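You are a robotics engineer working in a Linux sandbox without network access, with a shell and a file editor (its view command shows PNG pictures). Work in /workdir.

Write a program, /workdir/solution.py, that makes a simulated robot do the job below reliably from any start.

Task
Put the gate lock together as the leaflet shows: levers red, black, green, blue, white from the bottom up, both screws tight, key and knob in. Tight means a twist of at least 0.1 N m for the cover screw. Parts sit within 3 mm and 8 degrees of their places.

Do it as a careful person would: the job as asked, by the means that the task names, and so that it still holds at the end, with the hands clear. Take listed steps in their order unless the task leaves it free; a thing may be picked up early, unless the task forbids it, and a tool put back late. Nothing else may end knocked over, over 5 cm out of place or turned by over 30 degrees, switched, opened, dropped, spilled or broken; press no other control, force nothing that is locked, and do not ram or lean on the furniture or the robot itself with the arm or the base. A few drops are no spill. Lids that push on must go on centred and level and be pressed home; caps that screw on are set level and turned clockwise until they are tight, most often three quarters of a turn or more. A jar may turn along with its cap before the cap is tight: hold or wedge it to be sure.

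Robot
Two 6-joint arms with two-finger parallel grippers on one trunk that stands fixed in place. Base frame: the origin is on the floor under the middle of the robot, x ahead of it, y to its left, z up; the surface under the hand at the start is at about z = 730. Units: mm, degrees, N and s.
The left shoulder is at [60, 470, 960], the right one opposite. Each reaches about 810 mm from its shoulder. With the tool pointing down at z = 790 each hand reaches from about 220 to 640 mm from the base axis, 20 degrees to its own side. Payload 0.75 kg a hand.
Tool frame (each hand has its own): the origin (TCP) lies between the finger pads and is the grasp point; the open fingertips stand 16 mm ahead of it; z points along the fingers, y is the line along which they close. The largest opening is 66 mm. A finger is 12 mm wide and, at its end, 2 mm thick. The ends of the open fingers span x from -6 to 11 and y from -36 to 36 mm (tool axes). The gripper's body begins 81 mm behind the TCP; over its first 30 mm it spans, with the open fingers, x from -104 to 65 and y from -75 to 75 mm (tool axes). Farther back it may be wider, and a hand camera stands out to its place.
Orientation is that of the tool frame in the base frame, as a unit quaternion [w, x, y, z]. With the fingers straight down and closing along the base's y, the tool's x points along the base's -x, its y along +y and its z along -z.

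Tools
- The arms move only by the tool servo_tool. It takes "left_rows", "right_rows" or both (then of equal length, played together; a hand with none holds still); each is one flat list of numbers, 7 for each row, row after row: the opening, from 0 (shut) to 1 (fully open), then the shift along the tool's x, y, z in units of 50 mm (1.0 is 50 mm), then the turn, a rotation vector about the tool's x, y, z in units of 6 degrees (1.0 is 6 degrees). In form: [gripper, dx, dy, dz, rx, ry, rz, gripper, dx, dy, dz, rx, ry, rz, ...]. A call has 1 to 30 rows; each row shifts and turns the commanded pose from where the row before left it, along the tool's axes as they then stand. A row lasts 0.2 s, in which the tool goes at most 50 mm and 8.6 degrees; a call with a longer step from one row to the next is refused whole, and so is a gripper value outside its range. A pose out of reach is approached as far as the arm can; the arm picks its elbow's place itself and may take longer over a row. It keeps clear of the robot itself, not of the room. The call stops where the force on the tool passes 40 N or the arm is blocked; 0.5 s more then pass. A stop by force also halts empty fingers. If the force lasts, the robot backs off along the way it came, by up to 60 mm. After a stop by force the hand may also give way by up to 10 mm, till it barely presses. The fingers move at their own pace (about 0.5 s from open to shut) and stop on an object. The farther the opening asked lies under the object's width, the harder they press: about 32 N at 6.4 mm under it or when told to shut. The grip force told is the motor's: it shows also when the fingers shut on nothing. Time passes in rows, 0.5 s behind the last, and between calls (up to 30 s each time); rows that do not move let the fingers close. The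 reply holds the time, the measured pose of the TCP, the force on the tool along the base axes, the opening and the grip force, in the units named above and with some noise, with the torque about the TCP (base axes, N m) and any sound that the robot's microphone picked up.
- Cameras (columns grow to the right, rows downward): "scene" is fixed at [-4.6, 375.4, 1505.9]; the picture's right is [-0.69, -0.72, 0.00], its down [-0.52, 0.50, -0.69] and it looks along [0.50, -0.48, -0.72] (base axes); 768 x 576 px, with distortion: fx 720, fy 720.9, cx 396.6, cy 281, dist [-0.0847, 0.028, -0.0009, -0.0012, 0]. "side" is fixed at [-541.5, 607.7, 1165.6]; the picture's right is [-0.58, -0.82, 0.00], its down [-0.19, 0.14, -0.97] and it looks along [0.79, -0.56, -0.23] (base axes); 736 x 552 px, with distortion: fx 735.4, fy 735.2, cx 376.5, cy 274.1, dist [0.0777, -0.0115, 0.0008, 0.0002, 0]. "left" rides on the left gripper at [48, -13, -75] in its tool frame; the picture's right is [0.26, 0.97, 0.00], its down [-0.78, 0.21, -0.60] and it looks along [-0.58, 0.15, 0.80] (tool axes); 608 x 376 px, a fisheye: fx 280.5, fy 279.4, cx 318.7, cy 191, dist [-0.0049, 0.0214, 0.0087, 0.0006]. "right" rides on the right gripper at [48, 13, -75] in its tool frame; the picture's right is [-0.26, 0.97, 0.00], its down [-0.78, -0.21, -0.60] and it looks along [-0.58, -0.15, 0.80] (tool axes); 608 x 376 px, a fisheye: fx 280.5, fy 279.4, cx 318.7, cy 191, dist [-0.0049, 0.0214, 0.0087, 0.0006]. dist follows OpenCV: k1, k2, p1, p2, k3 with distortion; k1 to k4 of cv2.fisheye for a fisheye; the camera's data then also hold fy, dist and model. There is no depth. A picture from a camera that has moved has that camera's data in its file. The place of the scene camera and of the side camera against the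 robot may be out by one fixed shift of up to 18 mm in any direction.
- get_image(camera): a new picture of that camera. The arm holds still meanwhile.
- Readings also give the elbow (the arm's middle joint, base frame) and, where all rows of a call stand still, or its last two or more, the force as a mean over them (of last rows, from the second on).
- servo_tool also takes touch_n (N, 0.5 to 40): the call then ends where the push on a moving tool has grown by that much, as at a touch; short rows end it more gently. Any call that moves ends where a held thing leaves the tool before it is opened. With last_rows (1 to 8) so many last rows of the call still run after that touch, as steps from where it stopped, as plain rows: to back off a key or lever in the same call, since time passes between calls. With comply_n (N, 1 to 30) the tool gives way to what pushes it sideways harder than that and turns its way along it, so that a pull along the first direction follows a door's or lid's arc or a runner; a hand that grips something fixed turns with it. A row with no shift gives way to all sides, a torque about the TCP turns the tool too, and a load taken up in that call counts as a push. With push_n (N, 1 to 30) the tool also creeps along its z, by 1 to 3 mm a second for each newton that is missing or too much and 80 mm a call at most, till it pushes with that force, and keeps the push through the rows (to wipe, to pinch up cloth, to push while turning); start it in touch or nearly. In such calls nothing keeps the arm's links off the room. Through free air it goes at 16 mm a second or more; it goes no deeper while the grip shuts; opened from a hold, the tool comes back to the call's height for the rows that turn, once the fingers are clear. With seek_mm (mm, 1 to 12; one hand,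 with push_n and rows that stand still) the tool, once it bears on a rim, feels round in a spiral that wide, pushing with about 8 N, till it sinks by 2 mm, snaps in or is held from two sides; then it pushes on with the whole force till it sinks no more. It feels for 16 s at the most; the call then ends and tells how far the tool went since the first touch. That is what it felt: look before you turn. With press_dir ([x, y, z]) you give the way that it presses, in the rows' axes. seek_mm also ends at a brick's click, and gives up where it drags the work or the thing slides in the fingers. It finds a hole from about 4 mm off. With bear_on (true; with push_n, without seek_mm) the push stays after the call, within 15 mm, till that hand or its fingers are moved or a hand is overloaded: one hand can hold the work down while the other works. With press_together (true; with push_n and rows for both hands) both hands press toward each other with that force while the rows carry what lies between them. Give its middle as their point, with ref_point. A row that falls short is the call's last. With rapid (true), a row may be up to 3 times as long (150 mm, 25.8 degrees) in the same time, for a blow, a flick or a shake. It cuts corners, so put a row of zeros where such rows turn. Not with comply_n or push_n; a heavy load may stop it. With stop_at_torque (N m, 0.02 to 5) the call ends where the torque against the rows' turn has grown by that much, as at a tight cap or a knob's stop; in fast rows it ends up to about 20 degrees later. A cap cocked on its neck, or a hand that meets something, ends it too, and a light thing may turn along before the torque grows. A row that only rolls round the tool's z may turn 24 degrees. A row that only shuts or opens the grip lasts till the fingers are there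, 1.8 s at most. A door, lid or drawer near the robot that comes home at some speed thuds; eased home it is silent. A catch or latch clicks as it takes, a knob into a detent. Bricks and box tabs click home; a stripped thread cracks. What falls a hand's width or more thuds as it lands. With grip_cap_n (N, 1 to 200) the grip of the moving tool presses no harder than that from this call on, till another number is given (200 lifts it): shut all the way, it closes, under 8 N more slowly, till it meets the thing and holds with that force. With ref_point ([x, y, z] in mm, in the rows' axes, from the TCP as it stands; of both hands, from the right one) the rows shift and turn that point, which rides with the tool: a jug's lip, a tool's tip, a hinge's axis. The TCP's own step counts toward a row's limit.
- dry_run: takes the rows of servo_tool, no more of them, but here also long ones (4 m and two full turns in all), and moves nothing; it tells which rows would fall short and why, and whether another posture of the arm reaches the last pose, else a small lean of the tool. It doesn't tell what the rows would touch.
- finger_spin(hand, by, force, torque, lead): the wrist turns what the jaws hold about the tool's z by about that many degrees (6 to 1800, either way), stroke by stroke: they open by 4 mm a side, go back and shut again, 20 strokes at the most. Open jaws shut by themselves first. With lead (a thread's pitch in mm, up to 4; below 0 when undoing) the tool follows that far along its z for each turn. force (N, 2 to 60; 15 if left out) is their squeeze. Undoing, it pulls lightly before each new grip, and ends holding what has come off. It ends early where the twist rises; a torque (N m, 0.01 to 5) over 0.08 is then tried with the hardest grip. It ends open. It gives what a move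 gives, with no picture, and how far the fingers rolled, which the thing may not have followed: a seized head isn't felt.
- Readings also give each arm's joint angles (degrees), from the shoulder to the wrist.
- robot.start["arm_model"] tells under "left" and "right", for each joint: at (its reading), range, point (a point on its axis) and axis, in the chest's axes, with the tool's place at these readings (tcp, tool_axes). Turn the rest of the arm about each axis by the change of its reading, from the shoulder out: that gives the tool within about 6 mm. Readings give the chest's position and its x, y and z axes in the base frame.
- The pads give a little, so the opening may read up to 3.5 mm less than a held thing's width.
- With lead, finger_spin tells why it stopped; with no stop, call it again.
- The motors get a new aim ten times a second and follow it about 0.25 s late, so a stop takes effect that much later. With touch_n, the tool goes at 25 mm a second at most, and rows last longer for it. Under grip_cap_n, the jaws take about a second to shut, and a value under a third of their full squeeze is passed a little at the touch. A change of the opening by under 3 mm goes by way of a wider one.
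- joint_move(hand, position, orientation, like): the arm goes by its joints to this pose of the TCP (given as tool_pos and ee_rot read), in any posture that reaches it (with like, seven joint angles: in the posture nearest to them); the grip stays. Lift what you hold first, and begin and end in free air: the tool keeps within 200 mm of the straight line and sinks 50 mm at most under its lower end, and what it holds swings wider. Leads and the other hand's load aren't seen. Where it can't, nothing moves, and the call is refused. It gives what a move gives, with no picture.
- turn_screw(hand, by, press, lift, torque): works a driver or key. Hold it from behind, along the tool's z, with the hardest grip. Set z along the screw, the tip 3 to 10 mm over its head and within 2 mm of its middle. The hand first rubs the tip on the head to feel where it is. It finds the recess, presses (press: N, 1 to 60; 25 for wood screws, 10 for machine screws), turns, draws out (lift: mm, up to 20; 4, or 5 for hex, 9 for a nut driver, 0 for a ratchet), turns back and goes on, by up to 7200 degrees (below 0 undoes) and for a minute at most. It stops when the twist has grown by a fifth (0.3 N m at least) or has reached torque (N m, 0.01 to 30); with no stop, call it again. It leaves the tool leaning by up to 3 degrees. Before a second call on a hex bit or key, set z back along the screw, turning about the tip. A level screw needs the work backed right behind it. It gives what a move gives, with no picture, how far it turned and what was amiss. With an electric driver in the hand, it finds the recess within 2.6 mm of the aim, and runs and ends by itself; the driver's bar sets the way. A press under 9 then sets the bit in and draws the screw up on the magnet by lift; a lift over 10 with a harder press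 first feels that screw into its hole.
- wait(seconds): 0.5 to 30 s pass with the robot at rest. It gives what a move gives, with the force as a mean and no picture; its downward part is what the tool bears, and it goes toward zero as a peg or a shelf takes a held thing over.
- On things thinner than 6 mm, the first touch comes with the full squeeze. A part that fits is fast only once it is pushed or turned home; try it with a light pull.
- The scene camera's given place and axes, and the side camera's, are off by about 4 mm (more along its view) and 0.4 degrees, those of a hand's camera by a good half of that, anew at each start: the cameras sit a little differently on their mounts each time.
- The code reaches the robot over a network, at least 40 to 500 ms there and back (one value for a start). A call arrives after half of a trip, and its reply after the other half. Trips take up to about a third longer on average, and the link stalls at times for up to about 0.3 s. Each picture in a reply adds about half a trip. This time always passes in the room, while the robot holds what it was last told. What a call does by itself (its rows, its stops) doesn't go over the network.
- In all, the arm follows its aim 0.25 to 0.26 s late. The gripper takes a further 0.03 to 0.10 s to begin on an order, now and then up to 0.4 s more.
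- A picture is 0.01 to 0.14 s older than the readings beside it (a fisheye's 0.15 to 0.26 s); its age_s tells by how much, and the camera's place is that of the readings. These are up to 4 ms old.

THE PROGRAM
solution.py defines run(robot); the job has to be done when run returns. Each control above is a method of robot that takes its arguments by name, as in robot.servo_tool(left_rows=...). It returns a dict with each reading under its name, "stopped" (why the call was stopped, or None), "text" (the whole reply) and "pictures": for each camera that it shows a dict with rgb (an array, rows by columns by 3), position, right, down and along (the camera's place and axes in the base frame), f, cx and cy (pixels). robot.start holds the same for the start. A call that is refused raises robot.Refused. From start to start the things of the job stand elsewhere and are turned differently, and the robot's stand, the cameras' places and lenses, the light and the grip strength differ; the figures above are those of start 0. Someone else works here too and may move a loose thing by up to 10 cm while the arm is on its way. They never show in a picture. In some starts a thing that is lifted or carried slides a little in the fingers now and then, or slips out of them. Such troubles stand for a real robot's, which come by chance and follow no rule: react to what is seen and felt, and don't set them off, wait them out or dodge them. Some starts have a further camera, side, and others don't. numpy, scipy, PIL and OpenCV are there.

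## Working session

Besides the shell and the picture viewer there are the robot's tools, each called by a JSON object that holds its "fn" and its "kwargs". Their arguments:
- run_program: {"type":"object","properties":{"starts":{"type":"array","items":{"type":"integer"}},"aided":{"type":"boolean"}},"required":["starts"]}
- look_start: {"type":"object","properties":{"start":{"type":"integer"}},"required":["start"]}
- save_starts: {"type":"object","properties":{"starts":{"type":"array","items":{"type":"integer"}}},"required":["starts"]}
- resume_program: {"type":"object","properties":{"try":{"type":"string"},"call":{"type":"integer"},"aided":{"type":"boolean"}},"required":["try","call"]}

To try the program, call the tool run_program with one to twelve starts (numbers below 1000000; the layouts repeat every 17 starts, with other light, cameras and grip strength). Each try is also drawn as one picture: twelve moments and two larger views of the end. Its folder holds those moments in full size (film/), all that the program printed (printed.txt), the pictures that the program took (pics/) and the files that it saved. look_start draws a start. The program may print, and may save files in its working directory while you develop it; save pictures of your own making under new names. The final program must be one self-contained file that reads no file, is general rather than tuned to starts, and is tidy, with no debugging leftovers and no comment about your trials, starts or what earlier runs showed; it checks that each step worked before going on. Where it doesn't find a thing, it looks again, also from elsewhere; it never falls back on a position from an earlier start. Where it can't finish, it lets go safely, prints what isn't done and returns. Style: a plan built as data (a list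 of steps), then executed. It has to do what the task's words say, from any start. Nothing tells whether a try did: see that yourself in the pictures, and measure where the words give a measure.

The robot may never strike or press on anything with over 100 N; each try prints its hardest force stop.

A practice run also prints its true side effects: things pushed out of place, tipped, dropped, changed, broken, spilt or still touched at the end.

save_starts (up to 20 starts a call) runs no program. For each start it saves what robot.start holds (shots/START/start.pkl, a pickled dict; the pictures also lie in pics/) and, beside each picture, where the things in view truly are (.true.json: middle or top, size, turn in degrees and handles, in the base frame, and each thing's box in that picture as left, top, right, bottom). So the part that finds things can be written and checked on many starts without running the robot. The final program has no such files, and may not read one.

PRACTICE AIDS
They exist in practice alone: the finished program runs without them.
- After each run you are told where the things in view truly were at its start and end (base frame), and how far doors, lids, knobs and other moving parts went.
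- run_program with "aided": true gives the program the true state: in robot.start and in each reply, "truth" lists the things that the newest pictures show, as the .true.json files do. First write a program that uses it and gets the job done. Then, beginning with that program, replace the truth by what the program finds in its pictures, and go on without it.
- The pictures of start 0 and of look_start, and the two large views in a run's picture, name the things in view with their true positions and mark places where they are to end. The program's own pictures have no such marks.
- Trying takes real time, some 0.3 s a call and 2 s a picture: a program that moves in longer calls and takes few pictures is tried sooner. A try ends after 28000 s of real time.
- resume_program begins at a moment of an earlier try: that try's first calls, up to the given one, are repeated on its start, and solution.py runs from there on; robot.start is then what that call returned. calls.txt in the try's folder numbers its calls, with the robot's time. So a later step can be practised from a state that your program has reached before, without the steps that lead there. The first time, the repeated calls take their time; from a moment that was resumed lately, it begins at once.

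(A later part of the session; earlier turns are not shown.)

```bash
cd /workdir; cat src/70_scene.py src/75_routes.py
```

```text
# ---------------------------------------------------------------- the scene

FOUND = 0.3     # the least share of its edges that must show for a thing to count as found from afar
SEEN = 0.42     # the same from close by
SURE = 0.65     # the same where it isn't quite where it was expected


class Scene:
    """Where everything is, as far as the pictures have shown."""

    def __init__(self, arms):
        self.arms = arms
        self.calibration = Calibration(arms)
        self.things = {thing.name: thing for thing in lock_parts()}
        self.clutter = None

    def solids(self, *but):
        return [(thing.shape, thing.pose) for thing in self.things.values()
                if thing.pose is not None and thing not in but]

    def obstacles(self, *but):
        """The robot's trunk, the clutter, and all but some things and what they carry."""
        left_out = [other for other in self.things.values() for thing in but if thing and thing.carries(other)]
        return self.solids(*left_out) + [(shape, frame()) for shape in (TRUNK, self.clutter) if shape]

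    @staticmethod
    def clearance(points, solids, least):
        """The distance of the points from the solids, where it is less than the least so far."""
        for shape, pose in solids:
            local = apply(inv(pose), points)
            near = local[np.linalg.norm(local - shape.middle, axis=1) < shape.radius + max(least, 0) + 12]
            if len(near):
                least = min(least, shape.distance(near).min())
        return least

    def guess(self, thing, picture, slack):
        """A thing may be off by slack about its middle, and by what the calibration leaves open."""
        pose = thing.pose if thing.landmark is None else level(thing.pose, thing.landmark.pose[2, 3])
        pivot = frame(pose[:3, :3] if pose[2, 2] > 0.9 else None, apply(pose, thing.shape.middle))
        sigma = np.hypot(self.calibration.doubt(picture, pivot), slack)
        return Guess(thing.shape, pose, pivot, sigma, self.solids(thing))

    def best_views(self, thing, pictures):
        """The pictures that show a fair part of a thing, each with the length of its edges."""
        solids = self.solids(thing)
        views = [(picture.outline(thing.shape, thing.pose, solids + picture.fingers())[3].sum(), picture)
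                 for picture in pictures]
        most = max(length for length, _ in views)
        return sorted((view for view in views if view[0] > 0.2 * most), key=lambda view: -view[0])

    def candidates(self, thing, pictures, wanted):
        """Distinct poses worth a closer look: in its stand, and where the colours agree and there is room."""
        top, chosen = TABLE + thing.shape.corners[:, 2].max(), []
        solids = [(shape, pose) for shape, pose in self.solids() if pose[2, 3] < top]
        for agreement, pose in TopView(pictures, self.solids()).proposals(thing):
            if len(chosen) == 10 or chosen and agreement < 0.75 * chosen[0][0]:
                break
            near = [other for _, other in chosen if thing.distance(pose, other) < thing.shape.radius]
            if (len(near) < 4 and not any(thing.alike(pose, other) for other in near) and wanted(pose)
                    and not thing.ruled_out(pose) and self.clearance(apply(pose, thing.shape.corners), solids, 0) > -4):
                chosen.append((agreement, pose))
        if thing.stand and thing.stand.pose is not None:
            chosen += [(1, thing.stand.pose @ turn("z", degrees) @ KEY_IN_BLOCK) for degrees in thing.stand.turns]
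        return chosen

    def find(self, thing, pictures, wanted=lambda pose: True):
        """Look for a lost thing, and take the candidate that its colours and edges bear out best."""
        slack = np.hypot((2.5, 2.5, 0.3, 0.3, 0.3, yaw_step(thing.shape) / 3), thing.wobble)
        tried = []
        for agreement, pose in self.candidates(thing, pictures, wanted):
            thing.put(pose)
            views = self.best_views(thing, pictures)[:3]
            support = sum(self.guess(thing, picture, slack).search([picture], keep=2).support for _, picture in views)
            tried.append((support / (40 + sum(length for length, _ in views)), agreement, pose))
        score, _, pose = max(tried, key=lambda entry: entry[0] * entry[1], default=(0, 0, None))
        thing.put(pose if score > FOUND else None)
        if score > FOUND:
            self.settle(thing, pictures, slack)
            if thing.home is None or thing.distance(thing.home, thing.pose) > 50:
                thing.home = thing.pose
        return score > FOUND

    def find_all(self, pictures):
        """The large things go first, to calibrate the arms; then everything is looked for in the sharper views."""
        for least in (60, 0):
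            for thing in self.things.values():
                thing.lose()
            for thing in self.things.values():
                if thing.shape.radius > least:
                    self.find(thing, pictures, lambda pose: abs(pose[2, 3] - TABLE - thing.rests[0][2, 3]) < 1)
        self.clutter = Clutter(pictures, self.solids())

    def settle(self, thing, pictures, slack):
        """Fit a found thing in all pictures; a large one that lies level also calibrates the arms."""
        views, rest = [picture for _, picture in self.best_views(thing, pictures)], thing.pose
        steady = rest[2, 2] > 0.9 and not np.any(thing.wobble)
        if not steady or thing.shape.radius < 30:
            thing.put(self.guess(thing, views[0], slack).search(views[:5]).pose)
            thing.landmark = Landmark(level(thing.pose, rest[2, 3])) if steady else None
            return
        thing.landmark = Landmark(rest)
        for picture in views:
            fit = self.guess(thing, picture, slack).search([picture])
            if fit.score > 0.5 and fit.support > 100:
                self.calibration.add(picture, thing.landmark, fit)
                self.calibration.solve(1)
                thing.put(thing.landmark.pose)
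                for other in pictures:
                    other.update()
        for other in self.things.values():
            if other.landmark is not None and other.holder is None:
                other.put(other.landmark.pose)

    def see(self, thing, picture, slack=(2, 2, 0.6, 0.3, 0.3, 2), support=40):
        """Take a resting thing's pose from a picture, and improve the calibration with it."""
        fit = self.guess(thing, picture, slack).search_twice(picture, (6, 6, 0, 0, 0, 5))
        jumped = thing.distance(fit.pose, thing.pose) > 6
        if fit.score < thing.plainness * (SURE if jumped else SEEN) or fit.support < support:
            return False
        seen = inv(picture.tool) @ fit.pose
        if thing.landmark is not None and fit.score > SEEN + 0.08:
            if thing.distance(fit.pose, thing.landmark.pose) > 3:
                thing.landmark = Landmark(level(fit.pose, thing.landmark.pose[2, 3]))
            self.calibration.add(picture, thing.landmark, fit)
            self.calibration.solve(1)
            picture.update()
        thing.put(picture.tool @ seen, thing.holder)
        return True

    def see_held(self, thing, picture):
        """Find how a part lies between the fingers; it may have slid or swung."""
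        arm = picture.arm
        sway = np.repeat([1, np.clip(40 / thing.shape.radius, 1, 2.5)], 3)
        fit = Guess(thing.shape, picture.tool @ arm.as_gripped, picture.tool @ FINGERTIP, sway * (1, 0.4, 1, 1, 2, 1),
                    self.solids(thing)).search_twice(picture, (4, 0.3, 4, 2, 10, 2))
        if fit.score < thing.plainness * SEEN:
            return False
        if np.abs(untwist(inv(picture.tool @ arm.as_gripped) @ fit.pose)).max() > 3:
            arm.as_gripped = inv(picture.tool) @ fit.pose
        thing.put(fit.pose, arm)
        return True

    def see_offered(self, thing, picture):
        """Find a thing that the other hand holds."""
        giver, pivot = thing.holder, thing.pose @ shift(*thing.centre)
        fit = Guess(thing.shape, thing.pose, pivot, (2.5, 2.5, 2.5, 0.3, 1.5, 1.5), finger_shadows(giver.pose, giver.width)
                    ).search_twice(picture, (7, 7, 7, 0, 3, 3))
        if fit.score < thing.plainness * SEEN:
            return False
        thing.put(fit.pose, giver)
        return True

    def see_tip(self, driver, screw, own, side):
        """How far the screwdriver's tip lies from a screw's head, by a picture along it and one from the side."""
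        axis, tip, top, rows = driver.pose[:3, 0], apply(driver.pose, DRIVER_TIP), screw.pose @ shift(*SCREW_HEAD), []
        for picture, slack in ((own, 1), (side, 3)):
            sight = unit(tip - picture.eye)
            across = unit(np.cross(axis, sight))
            pose = frame(np.array([axis, across, np.cross(axis, across)]).T, tip)
            shank = Guess(SHANK, pose, pose, (1.5, 1.5 + slack, 0.5, 0.1, 0.1, 0.3 * slack)).search([picture])
            head = Guess(DOME, top, top, (slack, slack, slack, 1, 1, 0.1),
                         [(DRIVER, shank.pose @ inv(pose) @ driver.pose)]).search([picture])
            if min(shank.score, head.score) < FOUND:
                return None
            miss = (shank.pose - head.pose)[:3, 3]
            rows += [(*normal, normal @ miss) for normal in (across, np.cross(sight, across))]
        rows = np.delete(rows, 1, 0)
        return np.linalg.solve(rows[:, :3], rows[:, 3])

    def see_seated(self, thing, picture, seat):
        """Find how a part lies on its holder, which has just been fitted in this picture."""
        pose = thing.holder.pose @ seat
        fit = Guess(thing.shape, pose, pose @ shift(*thing.shape.middle), (2.5, 1, 0.3, 0.3, 0.3, 2),
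                    self.solids(thing)).search_twice(picture, (3, 3, 4, 5, 5, 6), 0.12)
        if fit.score < thing.plainness * SEEN or fit.support < 25:
            return False
        thing.put(fit.pose, thing.holder)
        if thing.nearly_round:
            self.see_turn(thing, picture)
        return True

    def see_turn(self, thing, picture, within=180):
        """Find how a nearly round part is turned about its own axis."""
        within = min(within, 180 // len(thing.turns))
        poses = [thing.pose @ turn("z", degrees) for degrees in sorted(range(-within, within, 9), key=abs)]
        fits = [Guess(thing.shape.square_parts, pose, pose @ shift(*thing.centre), (0.3, 0.3, 0.3, 0.7, 0.7, 6),
                      self.solids(thing)).refine([picture], reaches=(3, 2, 2)) for pose in poses]
        fits[0].support += 2
        thing.put(max(fits, key=lambda fit: fit.support - 0.2 * fit.length).pose, thing.holder)
        if thing.holder is picture.arm:
            picture.arm.as_gripped = thing.local


# ---------------------------------------------------------------- choosing hands, grasps and ways

HOVER = 40          # how far above its grasp a hand looks at a part
RELEASE = 5         # how much wider than the part the fingers open inside the case
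MEETING = shift(380, 0, 940)    # where one hand gives a thing to the other
BACK_OFF = 80       # from how far the other hand comes for it


class Setback(Exception):
    """A step didn't work this time."""


@dataclass
class Move:
    """One hand takes a part by a grasp and brings it to a pose."""
    arm: Arm
    grasp: Grasp
    start: np.ndarray
    goal: np.ndarray
    cost: float
    final: bool


class Planner:
    def __init__(self, scene):
        self.scene = scene

    def pose_cost(self, arm, tool, grasp, payload, solids):
        """How awkward a hand's pose is; infinite where it is out of reach or has no room."""
        if np.linalg.norm(wrist_reach(arm.hand, tool)) > UPPER_ARM + FOREARM + 10:
            return math.inf
        qs = np.array([arm.joints(raised(tool, by)) for by in (0, HOVER)])
        margin = min((qs - JOINT_LOW).min(), (JOINT_HIGH - qs).min()) + grasp.leeway
        if margin < 1.5:
            return math.inf
        points = apply(raised(tool, 1.5), hand_points(grasp.width + RELEASE))
        if points[:, 2].min() < TABLE - grasp.leeway:
            return math.inf
        room = grasp.leeway + self.scene.clearance(points, solids, 10)
        overload = max(0, arm.load(tool, payload) + 0.04 - LIFTING_LIMIT)
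        return math.inf if room < 0.3 else 8 / margin + 2 / room + (qs[0, 5] / 150) ** 2 + 30 * overload

    def holds(self, thing, pose, choices=None, without=None):
        """For each hand and grasp that can hold a part at a pose: the cost, and the best of its equal poses."""
        solids, found = self.scene.obstacles(thing, without), {}
        poses = [pose @ turn("z", degrees) for degrees in thing.turns]
        for arm, grasp in choices or itertools.product(self.scene.arms, thing.grasps):
            payload = thing.payload(inv(grasp.pose))
            costs = [self.pose_cost(arm, pose @ grasp.pose, grasp, payload, solids) for pose in poses]
            if min(costs) < math.inf:
                found[arm, grasp] = min(costs) + grasp.cost / 2, poses[int(np.argmin(costs))]
        return dict(sorted(found.items(), key=lambda item: item[1][0]))

    def first_holds(self, thing):
        """How a part can be taken where it is; if it is in a hand already, that hold alone."""
        if isinstance(thing.holder, Arm):
            return {(thing.holder, Grasp(inv(thing.local), thing.holder.held_width, leeway=2.5)): (0, thing.pose)}
        return self.holds(thing, thing.pose)

    @staticmethod
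    def join(starts, goals, final=False):
        moves = [Move(*key, start, goals[key][1], cost + goals[key][0], final)
                 for key, (cost, start) in starts.items() if key in goals]
        return min(moves, key=lambda move: move.cost, default=None)

    def room(self, thing):
        """A map of how much bare table there is around each place, for a part."""
        return gaps(~self.scene.clutter.bare | footprints(self.scene.solids(thing)))

    def free_spots(self, thing):
        """Level poses of a part on the bare table, roomy ones between the arms first."""
        room, spots = self.room(thing), []
        outline = thing.shape.points[::len(thing.shape.points) // 80 + 1]
        for x, y, yaw in itertools.product(range(270, 580, 25), range(-600, 351, 25),
                                           range(0, 360 // len(thing.turns), 45)):
            pose = shift(x, y, TABLE) @ turn("z", yaw) @ shift(*-thing.shape.middle[:2])
            gap = min(45, look_up(room, apply(pose, outline)).min())
            if gap > 16:
                spots.append((math.hypot(x - 360, 1.5 * y) - 4 * gap, pose))
        return [pose for _, pose in sorted(spots, key=lambda spot: spot[0])]

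    def next_move(self, thing, goal):
        """The move to the goal, or to a spot from which the part can be taken up in a better way."""
        starts = self.first_holds(thing)
        best = starts and self.join(starts, self.holds(thing, goal, list(starts)), True)
        if not starts or best and best.cost < 8:
            return best or None
        goals = self.holds(thing, goal)
        spots = self.free_spots(thing) if goals else []
        if best:
            return self.by_way_of(thing, spots[:60], starts, goals, 5, best.cost - 4) or best
        return self.by_way_of(thing, spots, starts, goals, 5) or self.by_way_of(thing, spots, starts, goals, None)

    def by_way_of(self, thing, spots, starts, goals, choices, least=math.inf):
        """The move to the spot from which the part is best taken on, with so many of the best holds at each end."""
        best, chances = None, 60
        for spot in spots:
            first = self.join(starts, self.holds(thing, spot, list(starts)[:choices]))
            second = first and self.join(self.holds(thing, spot, list(goals)[:choices]), goals)
            if second and first.cost + second.cost < least:
                best, least = first, first.cost + second.cost
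            chances -= best is not None
            if not chances:
                break
        return best

    def move_aside(self, thing, away_from=None):
        """The move of a part to a free spot."""
        starts = self.first_holds(thing)
        spots = [spot for spot in (self.free_spots(thing) if starts else [])
                 if away_from is None or thing.distance(spot, away_from) > thing.shape.radius + 60]
        moves = (self.join(starts, self.holds(thing, spot, list(starts))) for spot in spots)
        return min(itertools.islice(filter(None, moves), 8), key=lambda move: move.cost, default=None)

    def blocker(self, thing):
        """A loose part without which the hands could get at this one."""
        loose = [other for other in self.scene.things.values()
                 if other is not thing and other.mass and other.holder is None and other.pose is not None
                 and other.shape is not DRIVER]
        for other in sorted(loose, key=lambda other: other.distance(other.pose, thing.pose))[:4]:
            if self.holds(thing, thing.pose, without=other):
                return other
        return None

    def slide(self, thing, cost, limit):
        """The cheapest shift of a thing over the table that runs into nothing and keeps it near its home."""
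        points, solids = apply(thing.pose, thing.shape.points[::5]), self.scene.obstacles(thing)
        least, steps = self.scene.clearance(points, solids, 6) - 0.5, [np.zeros(3)]
        for x, y in circle(0, 0, 1, 24):
            for step in np.outer(np.arange(4, 100, 4), (x, y, 0)):
                if self.scene.clearance(points + step, solids, 6) < least:
                    break
                if thing.distance(shift(*step) @ thing.pose, thing.home) < limit:
                    steps.append(step)
        return min(steps, key=lambda step: cost(step) + 0.1 * np.linalg.norm(step))

    def viewpoints(self, arm, point):
        """Poses from which a hand's camera looks down on a place from three sides."""
        for yaw in bearing(arm.hand, point) + np.array([-40, 40, 0]):
            poses = [shift(*point[:2], TABLE) @ turn("z", yaw) @ turn("y", lean) @ DOWN @ shift(25, 0, -210)
                     for lean in (15, 0, -15, -30, -40)]
            yield from [pose for pose in poses if joint_margin(arm.hand, pose) > 5 and pose[0, 3] < 560][:1]

    def driver_arm(self):
        """The arm that is best placed to raise the screwdriver and to work on the case."""
        case, driver = self.scene.things["case"], self.scene.things["screwdriver"]
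        return min(self.scene.arms, key=lambda arm: reach(arm.hand, case.pose[:3, 3])
                   + reach(arm.hand, apply(driver.home, DRIVER_TIP)))

    @staticmethod
    def stance(arms, head, length):
        """The hand that can stand most upright with its TCP so far over a screw's head, and its axes there."""
        for lean in range(25):
            for arm in sorted(arms, key=lambda arm: reach(arm.hand, head)):
                axes = turn("z", bearing(arm.hand, head)) @ turn("y", -lean) @ DOWN
                if arm.joints(shift(*head + 14 * UP) @ axes @ shift(z=-length))[2] > 27:
                    return arm, axes
        raise Setback("the screw is out of reach")

    def side_view(self, arm, screw):
        """The nearest pose from which a hand's camera sees a screw's head from the side."""
        head, solids = apply(screw.pose, SCREW_HEAD), self.scene.obstacles()
        others = self.scene.obstacles(screw.holder, self.scene.things["screwdriver"])
        stands = ((250, 35), (280, 35), (310, 35), (340, 35), (340, 25), (380, 25), (420, 25))
        for (distance, lean), azimuth in itertools.product(stands, (0, 15, -15, 30, -30, 45, -45)):
            pose = (shift(*head) @ turn("z", bearing(arm.hand, head) + azimuth) @ turn("y", -lean) @ DOWN
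                    @ shift(distance / 2, 0, -0.866 * distance) @ shift(*-arm.mount[:3, 3]))
            back = shift(*-100 * unit((head - SHOULDERS[arm.hand]) * (1, 1, 0)) + 30 * UP) @ pose
            points = np.concatenate([apply(place, hand_points(OPENING)) for place in (pose, back)])
            sight = np.linspace(head, apply(pose, arm.mount[:3, 3]), 40)
            if (min(joint_margin(arm.hand, pose), joint_margin(arm.hand, back)) > 4
                    and self.scene.clearance(points, solids, 20) > 15 and self.scene.clearance(sight, others, 9) > 8):
                return pose, back
        raise Setback("the other hand can't get a look at the screw")

    def meeting(self, thing, taker, choices):
        """The pose above the table at which a held thing is best handed over, and the taker's grasp."""
        giver, options = thing.holder, []
        side, own = np.sign(SHOULDERS[giver.hand][1]), apply(inv(thing.local), hand_points(giver.width + 20))
        for grasp in choices:
            other = apply(grasp.pose, hand_points(grasp.width + 20))
            gap = np.linalg.norm(own[:, None] - other, axis=2).min()
            for lean, roll in itertools.product((30, 45, 60), range(0, 360, 30)) if gap > 15 else ():
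                pose = MEETING @ turn("x", -side * lean) @ DOWN @ turn("z", roll) @ thing.local
                margin = min(joint_margin(arm.hand, pose @ hold @ shift(z=-back))
                             for arm, hold in ((giver, inv(thing.local)), (taker, grasp.pose)) for back in (0, BACK_OFF))
                across = side * (pose @ grasp.pose)[1, 2]
                options.append((min(margin, 30) + min(gap, 40) + 40 * across - grasp.cost, pose, grasp))
        return max(options, key=lambda option: option[0])[1:]

    @staticmethod
    def swing(tool, tip):
        """Poses that turn a hand upright over the origin, where the tip of the screwdriver in it stays."""
        length, start = np.linalg.norm(tip - PADS), math.degrees(math.atan2(*(tip - PADS)[::2]))
        lean = untwist(inv(tool) @ upright(tool))[3:]
        return [frame(tool[:3, :3]) @ twist(np.r_[0, 0, 0, k * lean])
                @ shift(*-PADS - apply(turn("y", (1 - k) * start), (0, tip[1], length)))
                for k in np.linspace(0, 1, 2 + int(abs(start) / 7))]

    def route(self, arm, goal):
        """Joint angles that lead up, across and down to the goal, clear of everything."""
        points = hand_points(arm.width)[::3]
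        if arm.held is not None:
            points = np.r_[points, apply(arm.held.local, arm.held.shape.points[::12])]
        solids, ends = self.scene.obstacles(arm.held), (arm.pose, goal)
        lows = [apply(pose, points)[:, 2].min() for pose in ends]
        for height in range(50, 200, 15):
            tops = [raised(pose, max(0, TABLE + height - low)) for pose, low in zip(ends, lows)]
            across = np.linspace(*(arm.joints(pose) for pose in tops), 14)
            swept = np.concatenate([apply(arm.true_pose(q), points) for q in across])
            if self.scene.clearance(swept, solids, 15) > 14 and swept[:, 2].min() > TABLE + 25:
                break
        up, down = ([arm.joints(raised(pose, by)) for by in np.arange(0, top[2, 3] - pose[2, 3], 30)]
                    for pose, top in zip(ends, tops))
        return up[1:] + [across[0], across[-1]] + down[::-1]

    def peek(self, arm, pose, base):
        """A pose beside the given one, no heavier to hold, from which the base shows past the part in the hand."""
        def showing(tool):
            camera, points = tool @ arm.mount, apply(base.pose, base.shape.points[::4])
            x, y, z = apply(inv(camera), points).T
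            seen = (np.abs(x) < 1.4 * z) & (np.abs(y) < 0.75 * z)
            for shape, place in [(arm.held.shape, tool @ arm.held.local), *finger_shadows(tool, arm.width)]:
                seen &= ~shape.hides(apply(inv(place), camera[:3, 3]), apply(inv(place), points))
            return seen.sum()

        heaviest = max(LIFTING_LIMIT, arm.load(pose, arm.lag.payload) - 0.03)
        poses = [shift(x, y) @ pose for x, y in circle(0, 0, 110, 16)]
        return max((pose for pose in poses if joint_margin(arm.hand, pose) > 3
                    and arm.load(pose, arm.lag.payload) < heaviest), key=showing)
```

```bash
cd /workdir; cat dev/harness.py dev/x0.py build.py dev/lg.sh dev/ed.py dev/vf.py
```

```text
import pickle, sys, types, time, os, io, traceback
np.set_printoptions(precision=2,suppress=True,linewidth=200)
LOG=[]; STATE={'calls':0}
_m=types.ModuleType('solmod'); sys.modules['solmod']=_m
for _k,_v in list(globals().items()):
    if isinstance(_v,type) and _v.__module__==__name__:
        _v.__module__='solmod'; setattr(_m,_k,_v)
DBG=open('dbg.txt','w'); PICS=open('fitpics.bin','wb')
def dbg(*a): print(*a,file=DBG,flush=True)
T0=time.time(); LIMIT=40
class Timeout(BaseException): pass
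class Proxy:
    def __init__(s,r): s.r=r; s.start=r.start; s.Refused=r.Refused; s.truth={}; s.note(r.start); s.t=r.start.get('time',0)
    def note(s,r):
        t=r.get('truth')
        if t is None: return
        s.last=t['things'] if isinstance(t,dict) else t
        for x in s.last:
            k=x['name']
            if k=='cover screw': k=next(n for n in ('cover screw','cover screw2','x') if n=='x' or n not in s.truth or np.linalg.norm(np.array(s.truth[n]['centre'])-x['centre'])<5)
            o=s.truth.get(k)
            if o and k!='x' and np.linalg.norm(np.array(o['centre'])-x['centre'])>4 and k not in STATE.get('own',k): dbg('  MOVED',k,o['centre'],x['centre'],o['yaw'],x['yaw'])
            s.truth[k]=x
    def __getattr__(s,n):
        def f(**k):
            if time.time()-T0>60*LIMIT or os.path.exists('/workdir/STOP'): raise Timeout()
            r=getattr(s.r,n)(**k); STATE['calls']+=1; s.t=r.get('time',s.t)
            if n=='get_image': s.note(r)
            if n not in('get_image','servo_tool') or r.get('stopped') or 'sound' in r.get('text',''):
                dbg('  !!',n,STATE['calls'],r.get('stopped'),[l for l in r.get('text','').split('\n') if not l.startswith(('left_','right_','chest','time'))])
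            return r
        return f
def shape_name(sh):
    for k,v in globals().items():
        if v is sh: return k
    return next((t.name for t in HANDS.scene.things.values() if t.shape is sh),'?')
def packed(p):
    if not hasattr(p,'jpg'):
        b=cv2.imencode('.png',p.rgb)[1].tobytes(); p.jpg=(PICS.tell(),len(b)); PICS.write(b); PICS.flush()
    return p.jpg
_search=Guess.search
def search(self,pictures,*a,**k):
    if 'keep' in k: return _search(self,pictures,*a,**k)
    f=_search(self,pictures,*a,**k)
    if len(pictures)==1 and STATE.get('log'):
        p=pictures[0]; n=shape_name(self.shape)
        LOG.append(dict(call=STATE['calls'],name=n,rgb=packed(p),pose=p.pose,tool=p.tool,width=p.width,hand=p.arm.hand,guess=self.pose,pivot=self.pivot,sigma=self.sigma,solids=[(shape_name(a),b) for a,b in self.solids],fit=f.pose,score=f.score))
        dbg(f'   #{len(LOG)-1} c{STATE["calls"]} {n} {f.score:.2f}/{f.support:.0f}',untwist(inv(self.pivot)@f.pose@inv(self.pose)@self.pivot))
    return f
Guess.search=search
def wrap(cls,name,after):
    g=getattr(cls,name)
    def f(self,*a,**k):
        r=g(self,*a,**k); after(self,r,*a,**k); return r
    setattr(cls,name,f)
wrap(Hands,'lower',lambda s,r,arm,goal,*a,**k:dbg('  lower',-arm.offset_to(goal),arm.force))
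wrap(Hands,'grope',lambda s,r,arm,goal,left,rad:dbg('  grope',rad,r,round(left,1),-arm.offset_to(goal),arm.force))
wrap(Hands,'approach',lambda s,r,g,goal,hs:dbg('  approach',hs[-1],-g.offset(goal)-hs[-1]*UP,untwist(inv(g.above(goal,hs[-1]))@g.arm.pose)[3:]))
wrap(Insert,'line_up',lambda s,r,h,g,b,goal:dbg('  lineup',-g.offset(goal()),g.arm.force,g.arm.q.round()))
wrap(Insert,'aim',lambda s,r,h,arm,b:dbg('  aim',untwist(inv(s.seat)@inv(b.pose)@arm.held.pose)))
wrap(Lay,'adjust',lambda s,r,h,g,b,goal:dbg('  adjusted',-g.offset(goal())@b.pose[:3,:3]))
wrap(Hands,'reach_for',lambda s,r,t,m:dbg('  reach',-m.arm.offset_to(t.pose@m.grasp.pose)))
wrap(Planner,'next_move',lambda s,m,t,g:dbg('  move',m and f'{m.arm.hand} lean {angle(m.grasp.pose[:3,2],-UP):.0f} w {m.grasp.width:.0f} cost {m.cost:.1f} {m.final} {m.start[:3,3]} {m.goal[:3,3]}'))
wrap(Arm,'grip',lambda s,r,o,**k:dbg('  grip',s.hand,round(o,1),'->',s.width,s.reply[s.hand+'_finger_force']))
def checkpoint(k):
    sc=HANDS.scene
    def ref(x): return x and (x.hand if isinstance(x,Arm) else x.name)
    st=dict(calls=STATE['calls'],arms={h:{a:v for a,v in vars(x).items() if a not in('robot','held','first_picture')}|{'reply':None} for h,x in HANDS.arms.items()},
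        things={n:(ref(t.holder),{a:getattr(t,a) for a in('local','landmark','last_seen','home','turned','misses')}|({'rests':t.rests,'wobble':t.wobble} if n=='cover' else {})) for n,t in sc.things.items()},
        sight=[(a.hand,*r) for a,*r in sc.calibration.sightings],cov=sc.calibration.covariance,lying=getattr(HANDS,'driver_hold',None),extra={a:v for a,v in vars(sc).items() if a not in('arms','things','calibration','pictures')})
    import gzip; pickle.dump(st,gzip.open(f'ck{k}.pkl','wb',1))
def restore(path):
    import gzip; st=pickle.load(gzip.open(path,'rb')); sc=HANDS.scene; STATE['calls']=st['calls']; HANDS.driver_hold=st.get('lying')
    for h,d in st['arms'].items(): vars(HANDS.arms[h]).update(d)
    for n,(holder,d) in st['things'].items():
        t=sc.things[n]; vars(t).update(d); t.holder=holder and (HANDS.arms.get(holder) or sc.things[holder])
        if holder in('case','cover') and n!='case': sc.things[holder].fitted.append(t)
        if holder in HANDS.arms: HANDS.arms[holder].held=t
    sc.calibration.sightings=[(HANDS.arms[h],*r) for h,*r in st['sight']]; sc.calibration.covariance=st['cov']; vars(sc).update(st['extra'])
def truth_poses(T):
    out={}
    M={'lock case':('case',(0,0)),'dead bolt':('bolt',(0,0)),'bevelled latch':('latch',(0,-6)),'brass ward ring':('ring',(0,0)),
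       'brass follower':('follower',(-2.7,0)),'lock cover plate':('cover',(0,0)),'gate key':('key',(0,0)),'brass door knob':('knob',(0,0)),
       'screwdriver':('screwdriver',(0,0)),'cover screw':('first screw',(0,0)),'cover screw2':('second screw',(0,0))}
    for c in LEVERS: M[c+'-marked lock lever']=(c+' lever',(27.5,-LEVERS[c][0]/2))
    for k,(n,o) in M.items():
        if k in T:
            t=T[k]; z=t['foot_top_z'][0] if n!='cover' else t['centre'][2]-7
            out[n]=shift(*t['centre'][:2],z)@turn('z',t['yaw'])@shift(-o[0],-o[1])
    return out
def begin(robot,resume=None):
    global HANDS,ROBOT
    ROBOT=Proxy(robot)
    if resume: ROBOT.start=pickle.load(open(os.path.dirname(resume)+'/start.pkl','rb'))
    pickle.dump(ROBOT.start,open('start.pkl','wb'))
    HANDS=Hands(ROBOT)
    if resume: restore(resume)
    return HANDS
def finish():
    pickle.dump(LOG,open('fits.pkl','wb')); import resource; print('cpu',round(time.process_time()),'MB',resource.getrusage(resource.RUSAGE_SELF).ru_maxrss//1000)
CALLS=[]
_send=Arm.send
def send(self,aims,rest=0,**o):
    a0,q0,t0=self.aim.copy(),self.q.copy(),self.robot.t
    r=_send(self,aims,rest,**o)
    CALLS.append(dict(call=STATE['calls'],hand=self.hand,aim0=a0,q0=q0,aims=np.array(aims),rest=rest,q=self.q.copy(),t0=t0,t=self.robot.t,force=self.force,held=self.held and self.held.name,stopped=r,pose=self.pose,tag=STATE.get('tag'),lagstate=self.lag.state.copy(),direction=self.direction.copy(),torque=self.reply[self.hand+'_wrist_torque']))
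    return r
Arm.send=send
_finish=finish
def finish(): pickle.dump(CALLS,open('calls.pkl','wb')); _finish()

wrap(Arm,'roll',lambda s,r,d,*a,**k:d>50 and dbg('  roll',d,(r or '')[:60],round(s.twist,3),round(s.q[5]),s.width,s.force,'before',[(x['centre'],x['yaw']) for x in ROBOT.last if x['name'] in('cover screw',) and x['centre'][2]>745]))
wrap(Scene,'see_seated',lambda s,r,t,p,seat:dbg('  seated',t.name,r,untwist(inv(seat)@t.local)))
wrap(Hands,'drag',lambda s,r,arm,step:dbg('  drag',step,arm.pose[:3,3],arm.force))
wrap(Scene,'find',lambda s,r,t,*a:STATE.get('log') and dbg('  find',t.name,r,r and untwist(t.pose)))
wrap(Scene,'see_turn',lambda s,r,t,p,*a:dbg('  turn',round(heading(t.pose))))
def true_seat(step):
    '''true pose of the part against its seat, if the newest picture shows both'''
    name=getattr(step,'part',None); now={}
    for x in getattr(ROBOT,'last',[]): now.setdefault(x['name'],x)
    T=truth_poses(ROBOT.truth)
    if name is None or 'case' not in T: return ''
    if 'screw' in name: return [np.round([*apply(inv(T['case']),x['centre']),x['yaw']],1) for x in ROBOT.last if x['name']=='cover screw' and x['centre'][2]>745]
    if name not in T: return '?'
    return untwist(inv(T['case']@(shift(z=29.4) if step.base=='cover' else frame())@step.seat)@T[name])[[0,1,2,5]].round(1)
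TRUE={'bolt':'dead bolt','latch':'bevelled latch','ring':'brass ward ring','follower':'brass follower','cover':'lock cover plate','key':'gate key','knob':'brass door knob'}
RESUME=None; STEPS=None; FAILS=1; VARIANT=0
def main(robot):
    H=begin(robot,RESUME); fails=0
    for k in STEPS or range(len(PLAN)):
        st=PLAN[k]; checkpoint(k); dbg('STEP',k,st,'call',STATE['calls'],'t',H.robot.t,'wall',round(time.time()-T0)); part=getattr(st,'part','')
        STATE['own']=(TRUE.get(part),part.replace(' lever','-marked lock lever'))
        STATE['log']=k>0; c=STATE['calls']
        try: ok=carry_out(st,H)
        except Exception: ok=False; print(traceback.format_exc()[-600:])
        r=true_seat(st); dbg('  TRUE',k,part,r)
        if not ok:
            print('FAILED',k,'from call',c); fails+=1
            if fails>=FAILS or k in(0,11): break
            carry_out(Withdraw(),H)
    checkpoint(99); print('end',STATE['calls'],H.robot.t)
    carry_out(Withdraw(),H)
_recover=Hands.recover
def recover(s): dbg('  SETBACK',STATE['calls'],sys.exc_info()[1]); _recover(s)
Hands.recover=recover

def run(robot):
    try: main(robot)
    except Setback as e: print('setback',e)
    except Timeout: print('TIMEOUT',STATE['calls'])
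    except Exception: print(traceback.format_exc())
    finish()

import sys,glob
src=''.join(open(f).read() for f in sorted(glob.glob('/workdir/src/*.py')))
open('/workdir/dev/lock.py','w').write(src)
if sys.argv[1:]==['final']: open('/workdir/solution.py','w').write(src)
elif sys.argv[1:]:
    extra=open('/workdir/dev/harness.py').read()+open(sys.argv[1]).read()+'\n'+'\n'.join(sys.argv[2:])+'\n'
    open('/workdir/solution.py','w').write(src+'\n\n'+extra)
#!/bin/bash
# lg.sh RUN from_step to_step [pattern]
awk -v a=$2 -v b=$3 '/^STEP/{s=$2} s>=a&&s<=b' runs/$1*/dbg.txt | grep -E "${4:-STEP|TRUE|SETBACK|MOVED lock case|!!|move|find|drag|stance|twists|turn|lower|seek|seated}" | sed -e 's/  */ /g; s/\[ /[/g; s/ \]/]/g' | cut -c1-170
def sub(f,a,b,n=1):
    f='/workdir/'+f; s=open(f).read(); assert a in s,(f,a); open(f,'w').write(s.replace(a,b) if n==0 else s.replace(a,b,n))
def between(f,a,b,new):
    f='/workdir/'+f; s=open(f).read(); i=s.index(a); j=s.index(b,i) if b else len(s); open(f,'w').write(s[:i]+new+s[j:])
"""view logged fits: vf.py run ids [scale] [radius]"""
from util import *
import sys,lock
TH={t.name:t.shape for t in lock_parts()}
def shp(n): return getattr(lock,n,None) or TH.get(n)
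class FA: 
    def __init__(s,e): s.q=np.zeros(6); s.width=e['width']; s.e=e; s.mount=inv(e['tool'])@e['pose']; s.hand=e['hand']
    def true_pose(s,q): return s.e['tool']
def pic(e): return Picture(FA(e),dict(rgb=e['rgb'],f=280.5,fy=279.4,cx=318.7,cy=191.,dist=np.array([-0.0049,0.0214,0.0087,0.0006])))
class Lazy(list):
    dir=None
    def __getitem__(s,i):
        e=list.__getitem__(s,i)
        if isinstance(e['rgb'],tuple):
            f=open(s.dir+'/fitpics.bin','rb'); f.seek(e['rgb'][0]); return dict(e,rgb=cv2.imdecode(np.frombuffer(f.read(e['rgb'][1]),np.uint8),1))
        return e if e['rgb'].ndim==3 else dict(e,rgb=cv2.imdecode(e['rgb'],1))
def fits(run):
    f=sorted(glob.glob(f'/workdir/runs/{run}*/fits.pkl'))[-1]; L=Lazy(pickle.load(open(f,'rb'))); L.dir=f[:-9]; return L
def show(e,scale=1,r=None,guess=False,plain=False):
    p=pic(e); im=cv2.resize(p.rgb,None,fx=scale,fy=scale,interpolation=cv2.INTER_CUBIC); sh=shp(e['name'])
    if p.rgb.mean()<200: im=(255*(im/255.)**0.7).astype(np.uint8)
    sol=[(shp(n),T) for n,T in e['solids'] if shp(n)]+p.fingers()
    for T,col in ([(e['guess'],(255,0,0))] if guess else [])+([] if plain else [(e['fit'],(0,255,0))]):
        for u in p.outline(sh,T,sol)[1]:
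            x,y=np.round((u+.5)*scale-.5).astype(int); im[y:y+1+(scale>2),x:x+1+(scale>2)]=col
    if r:
        x,y=(np.clip(p.project(apply(e['fit'],sh.middle)),0,(607,375))*scale).astype(int); R=int(r*scale)
        im=cv2.copyMakeBorder(im,R,R,R,R,cv2.BORDER_CONSTANT)[y:y+2*R,x:x+2*R].copy()
    cv2.putText(im,f"{e['name']} {e['score']:.2f}",(3,14),0,.5,(255,255,0),1); return im
if __name__=='__main__':
    L=fits(sys.argv[1]); ids=sys.argv[2].split(','); sc=float(sys.argv[3]) if len(sys.argv)>3 else 1; r=int(sys.argv[4]) if len(sys.argv)>4 else None
    ims=[show(L[int(i.strip('pg'))],sc,r,'g' in i,'p' in i) for i in ids]
    grid(ims,min(len(ims),max(1,1830//ims[0].shape[1])))
```

```bash
cd /workdir; ls runs | tail -15; ls runs/061_start92; cat runs/061_start92/printed.txt; dev/lg.sh 061_start92 11 11 "." | head -120
```

```text
055_start69
056_start69
057_start69
058_start69
059_start69
060_start69
061_start85
061_start86
061_start87
061_start88
061_start89
061_start90
061_start91
061_start92
061_start93
calls.pkl
calls.txt
ck0.pkl
ck1.pkl
ck10.pkl
ck11.pkl
ck2.pkl
ck3.pkl
ck4.pkl
ck5.pkl
ck6.pkl
ck7.pkl
ck8.pkl
ck9.pkl
ck99.pkl
dbg.txt
film
film.png
fitpics.bin
fits.pkl
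pics
printed.txt
solution.py
start.pkl
put the cover in: stopped in row 27 (right hand): the held thing left the tool; the commanded pose is now the measured one
put the cover in: the cover won't go in
put the cover in: the cover won't go in
FAILED 11 from call 312
end 468 629.5
cpu 103 MB 291
STEP 11 put the cover in call 312 t 421.0 wall 948
 move right lean 14 w 32 cost 2.1 True [570. -392.81 745.18] [396.92 -100.27 758.93]
 #172 c314 COVER 0.65/765 [1.12 -0.32 0.38 0.38 -0.48 0.17]
 #173 c314 COVER 0.65/766 [1.13 -0.32 0.39 0.38 -0.48 0.17]
 approach 20 [0.19 2.13 0.99] [-0.1 -0.08 -0.13]
 approach 5 [-0.53 0.28 0.22] [-0.16 0.09 -0.15]
 lower [0.08 0.15 0.81] [-2.8 -0.7 -0.1]
 reach [0.08 0.15 0.81]
 grip right 0 -> 31.3 30.2
 #174 c321 COVER 0.56/489 [-1.71 -0.29 0.44 1.98 -5.02 2.15]
 #175 c321 COVER 0.59/518 [-1.75 -0.35 0.57 2.04 -5.08 2.33]
 move right lean 9 w 32 cost 1.6 True [571.15 -393.07 788.6] [396.92 -100.27 758.93]
 !! servo_tool 322 stopped in row 27 (right hand): the held thing left the tool; the commanded pose is now the measured one ["right joints allow a turn about the tool's z
 SETBACK 322 stopped in row 27 (right hand): the held thing left the tool; the commanded pose is now the measured one
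 find cover True [420.79 -237.08 747.56 -3.39 26.1 -162.4]
 move right lean 7 w 32 cost 2.2 True [420.79 -237.08 747.56] [396.92 -100.27 758.93]
 #176 c331 COVER 0.65/772 [-0.46 0.38 1.7 0.11 -0.43 0.24]
 #177 c331 COVER 0.65/773 [-0.46 0.38 1.71 0.11 -0.44 0.24]
 approach 20 [-0.37 -0.43 -0.6] [0.25 0.29 0.03]
 approach 5 [-0.14 0.28 -0.17] [-0.06 0.08 -0.01]
 lower [0.27 -0.53 0.43] [0.3 -0.3 0.8]
 reach [0.27 -0.53 0.43]
 grip right 0 -> 31.4 30.1
 #178 c338 COVER 0.50/440 [-1.01 -0.2 -0.59 0.64 -0.51 0.04]
 #179 c338 COVER 0.52/441 [-0.03 0.19 -2.72 -0.76 0.75 1.69]
 move right lean 7 w 32 cost 1.4 True [421.39 -239.12 794.46] [396.92 -100.27 758.93]
 #180 c340 COVER 0.63/548 [-0.86 -0.28 -0.65 1.49 -1.1 1.06]
 #181 c340 COVER 0.64/560 [-0.77 -0.27 -0.85 1.72 -0.94 1.3]
 #182 c340 CASE 0.79/840 [0.13 0.12 -0.53 -0.04 -0.01 0.37]
 #183 c340 CASE 0.79/838 [0.16 0.16 -0.56 -0.04 0.03 0.42]
 approach 15 [-0.38 1.69 -0.23] [0.27 0.27 -0.03]
 #184 c343 COVER 0.63/561 [-0.73 -0.21 -0.97 1.6 -2.93 2.11]
 #185 c343 COVER 0.68/584 [-0.21 0.14 -2.25 -0.09 -2.58 2.55]
 #186 c343 CASE 0.00/0 [0. 0. 0. 0. 0. 0.]
 #187 c343 CASE 0.00/0 [0. 0. 0. 0. 0. 0.]
 approach 5 [-2.54 1.41 -0.05] [0.01 0.11 0.09]
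 approach 5 [-0.74 1.38 0.6] [0.03 -0.16 0.24]
 lineup [0.08 0.39 3.11] [-4.6 -5.4 0.9] [46. 50. 64. 2. 68. -86.]
 lower [-0.56 0.5 5.01] [-8.7 -8.2 5.4]
 grope 1.2 False 5.0 [-0.86 0.7 5.13] [2.4 3.4 -6.5]
 lower [-0.53 0.71 5.01] [-0.9 -1.4 12.4]
 grope 2.0 False 5.0 [-0.84 0.98 5.14] [3.4 3.7 -6.7]
 lower [-0.62 0.89 5.22] [-1.5 -3. 5.7]
 grope 2.8 False 5.2 [-0.63 0.42 5.24] [3.7 3.6 -3.5]
 lower [-0.54 0.49 5.22] [-0.9 -0.7 8.8]
 approach 15 [-1.3 -0.38 -1.28] [-0.16 0.11 0.38]
 #188 c360 COVER 0.69/649 [0.87 0.22 2.34 0.29 0.4 1.56]
 #189 c360 COVER 0.69/652 [0.82 0.19 2.51 0.33 0.35 1.56]
 #190 c360 CASE 0.00/0 [0. 0. 0. 0. 0. 0.]
 #191 c360 CASE 0.00/0 [0. 0. 0. 0. 0. 0.]
 approach 5 [0.53 0.65 1.34] [-0.03 0.03 -0.21]
 lineup [-0.25 0.83 2.03] [-4.9 -4.8 0.8] [46. 50. 64. 2. 68. -88.]
 lower [-0.16 1.14 7.28] [-2.5 -1.3 1.7]
 grope 1.2 True 7.3 [-0.82 0.29 3.18] [3.4 3.9 -8.3]
 lower [0.18 0.14 2.8] [-3. -2.2 12.4]
 grope 1.2 False 2.8 [0.15 0.65 2.9] [1.7 1.9 -5.8]
 lower [0.35 0.55 2.99] [-0.4 -0.3 7.]
 grope 2.0 False 3.0 [0.19 0.34 2.91] [3.4 4.3 -3.8]
 lower [0.27 0.64 2.89] [-2.2 -3.1 3.7]
 grope 2.8 False 2.9 [0.19 0.13 2.91] [3.6 3.9 -3.3]
 lower [0.38 0.13 2.96] [-7. -4.9 -0.2]
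 approach 15 [-1.1 -0.41 -0.28] [0.02 -0.22 0.07]
 #192 c375 COVER 0.62/575 [0.67 -0. 2.64 0.89 1.92 1.38]
 #193 c375 COVER 0.69/630 [0.7 0.16 2.81 -0.17 2.21 2.41]
 #194 c375 CASE 0.00/0 [0. 0. 0. 0. 0. 0.]
 #195 c375 CASE 0.00/0 [0. 0. 0. 0. 0. 0.]
 approach 5 [0.34 1.06 0.27] [-0.06 -0.07 -0.15]
 approach 5 [0.42 -0.43 -0.26] [-0.16 -0.09 -0.09]
 lineup [-1.24 0.26 0.4] [-3.3 -2.9 -4.2] [45. 49. 65. 4. 67. -90.]
 lower [-0.08 0.78 2.67] [-1.4 -0.5 9.5]
 grope 1.2 False 2.7 [-0.27 0.15 2.69] [2.1 2.4 -5.6]
 lower [-0.18 0.14 2.78] [-3.4 -2.8 1.]
 grope 2.0 False 2.8 [-0.29 0.58 2.7] [1. 1.8 -6.4]
 lower [-0.1 0.56 2.69] [-2. -1.1 9.5]
 grope 2.8 False 2.7 [-0.2 0.36 2.66] [2.8 3.8 -2.8]
 lower [-0.11 0.44 2.68] [-4.4 -4.5 5.2]
 approach 15 [-0.44 -1.04 -1.03] [-0.5 -0.31 0.32]
 #196 c392 COVER 0.62/573 [0.91 0.02 2.75 0.87 3.54 1.71]
 #197 c392 COVER 0.68/626 [0.65 -0.05 3.56 1.13 3.73 2.71]
 #198 c392 CASE 0.00/0 [0. 0. 0. 0. 0. 0.]
 #199 c392 CASE 0.00/0 [0. 0. 0. 0. 0. 0.]
 approach 5 [-0.99 0.47 -0.26] [-0. -0.05 0.14]
 approach 5 [0.24 0.43 -0.03] [0.06 0.21 0.19]
 lineup [0.25 -0.02 0.01] [-4.2 -3.1 -4.8] [45. 51. 63. 6. 69. -91.]
 lower [0. -0.11 3.17] [-0.3 0.3 7.2]
 grope 1.2 False 3.2 [-0.51 0.78 3.35] [4. 3.5 -5.8]
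 lower [-0.2 0.68 3.28] [1.1 1.3 9.]
 grope 2.0 False 3.3 [-0.52 0.96 3.37] [4. 4.1 -4.]
 lower [-0.2 0.78 3.38] [-0.4 -1.1 7.1]
 grope 2.8 False 3.4 [-0.19 0.69 3.4] [2.2 1.9 -7.2]
 lower [-0.1 0.7 3.37] [-1.2 -0.7 5.7]
 SETBACK 407 the cover won't go in
 move right lean 8 w 32 cost 1.7 True [399.66 -99.63 827.56] [397.15 -100.54 758.96]
 #200 c410 COVER 0.69/648 [-0.2 -0.08 0.99 1.2 1.46 0.26]
 #201 c410 COVER 0.69/648 [-0.23 -0.1 1.08 1.23 1.46 0.33]
 #202 c410 CASE 0.78/879 [-0.11 0.33 -0.3 0.01 0.02 0.02]
 #203 c410 CASE 0.79/885 [-0.1 0.33 -0.3 0.02 0.02 0.03]
 approach 15 [-1.42 -0.18 -0.25] [0. 0.01 -0.05]
 #204 c413 COVER 0.63/590 [-0.16 -0.09 0.92 1.24 1.54 0.29]
 #205 c413 COVER 0.70/624 [0.14 0.13 0.25 -0.26 1.85 0.93]
 #206 c413 CASE 0.00/0 [0. 0. 0. 0. 0. 0.]
 #207 c413 CASE 0.00/0 [0. 0. 0. 0. 0. 0.]
 approach 5 [-0.65 0.53 -0.53] [-0.24 0.1 0.06]
 lineup [-0.79 1.34 1.27] [-6. -5.3 -1.9] [44. 50. 63. 7. 69. -92.]
 lower [-0.51 0.79 3.09] [-3.8 -2.4 4.2]
 grope 1.2 False 3.1 [-0.6 0.94 3.02] [0.4 0. -5.8]
 lower [-0.32 0.91 2.9] [-2.6 -4.3 11.9]
 grope 2.0 False 2.9 [-0.62 1.02 2.87] [2.7 3.8 -3.7]
 lower [-0.38 0.93 3.01] [-3.1 -2.7 5.4]
 grope 2.8 False 3.0 [-0.43 0.63 2.89] [0.5 0.7 -4.3]
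 lower [-0.31 0.81 2.89] [-0.4 0. 4.5]
 approach 15 [0.78 -0.35 -0.71] [-0.31 -0.19 0.07]
 #208 c427 COVER 0.65/604 [-0.06 -0.1 0.97 0.9 3.52 0.94]
 #209 c427 COVER 0.69/611 [0.34 0.19 0.05 -1.16 3.88 1.7]
 #210 c427 CASE 0.00/0 [0. 0. 0. 0. 0. 0.]
 #211 c427 CASE 0.00/0 [0. 0. 0. 0. 0. 0.]
 approach 5 [0.78 0.31 -0.75] [0.41 0.1 0.11]
 lineup [-0.86 1.34 0.11] [-3.7 -3.6 -3.7] [44. 51. 62. 9. 71. -94.]
 lower [-0.3 0.84 2.46] [-1.1 0.8 5.7]
 grope 1.2 False 2.5 [-0.48 0.88 2.4] [1.4 2.4 -5.6]
```

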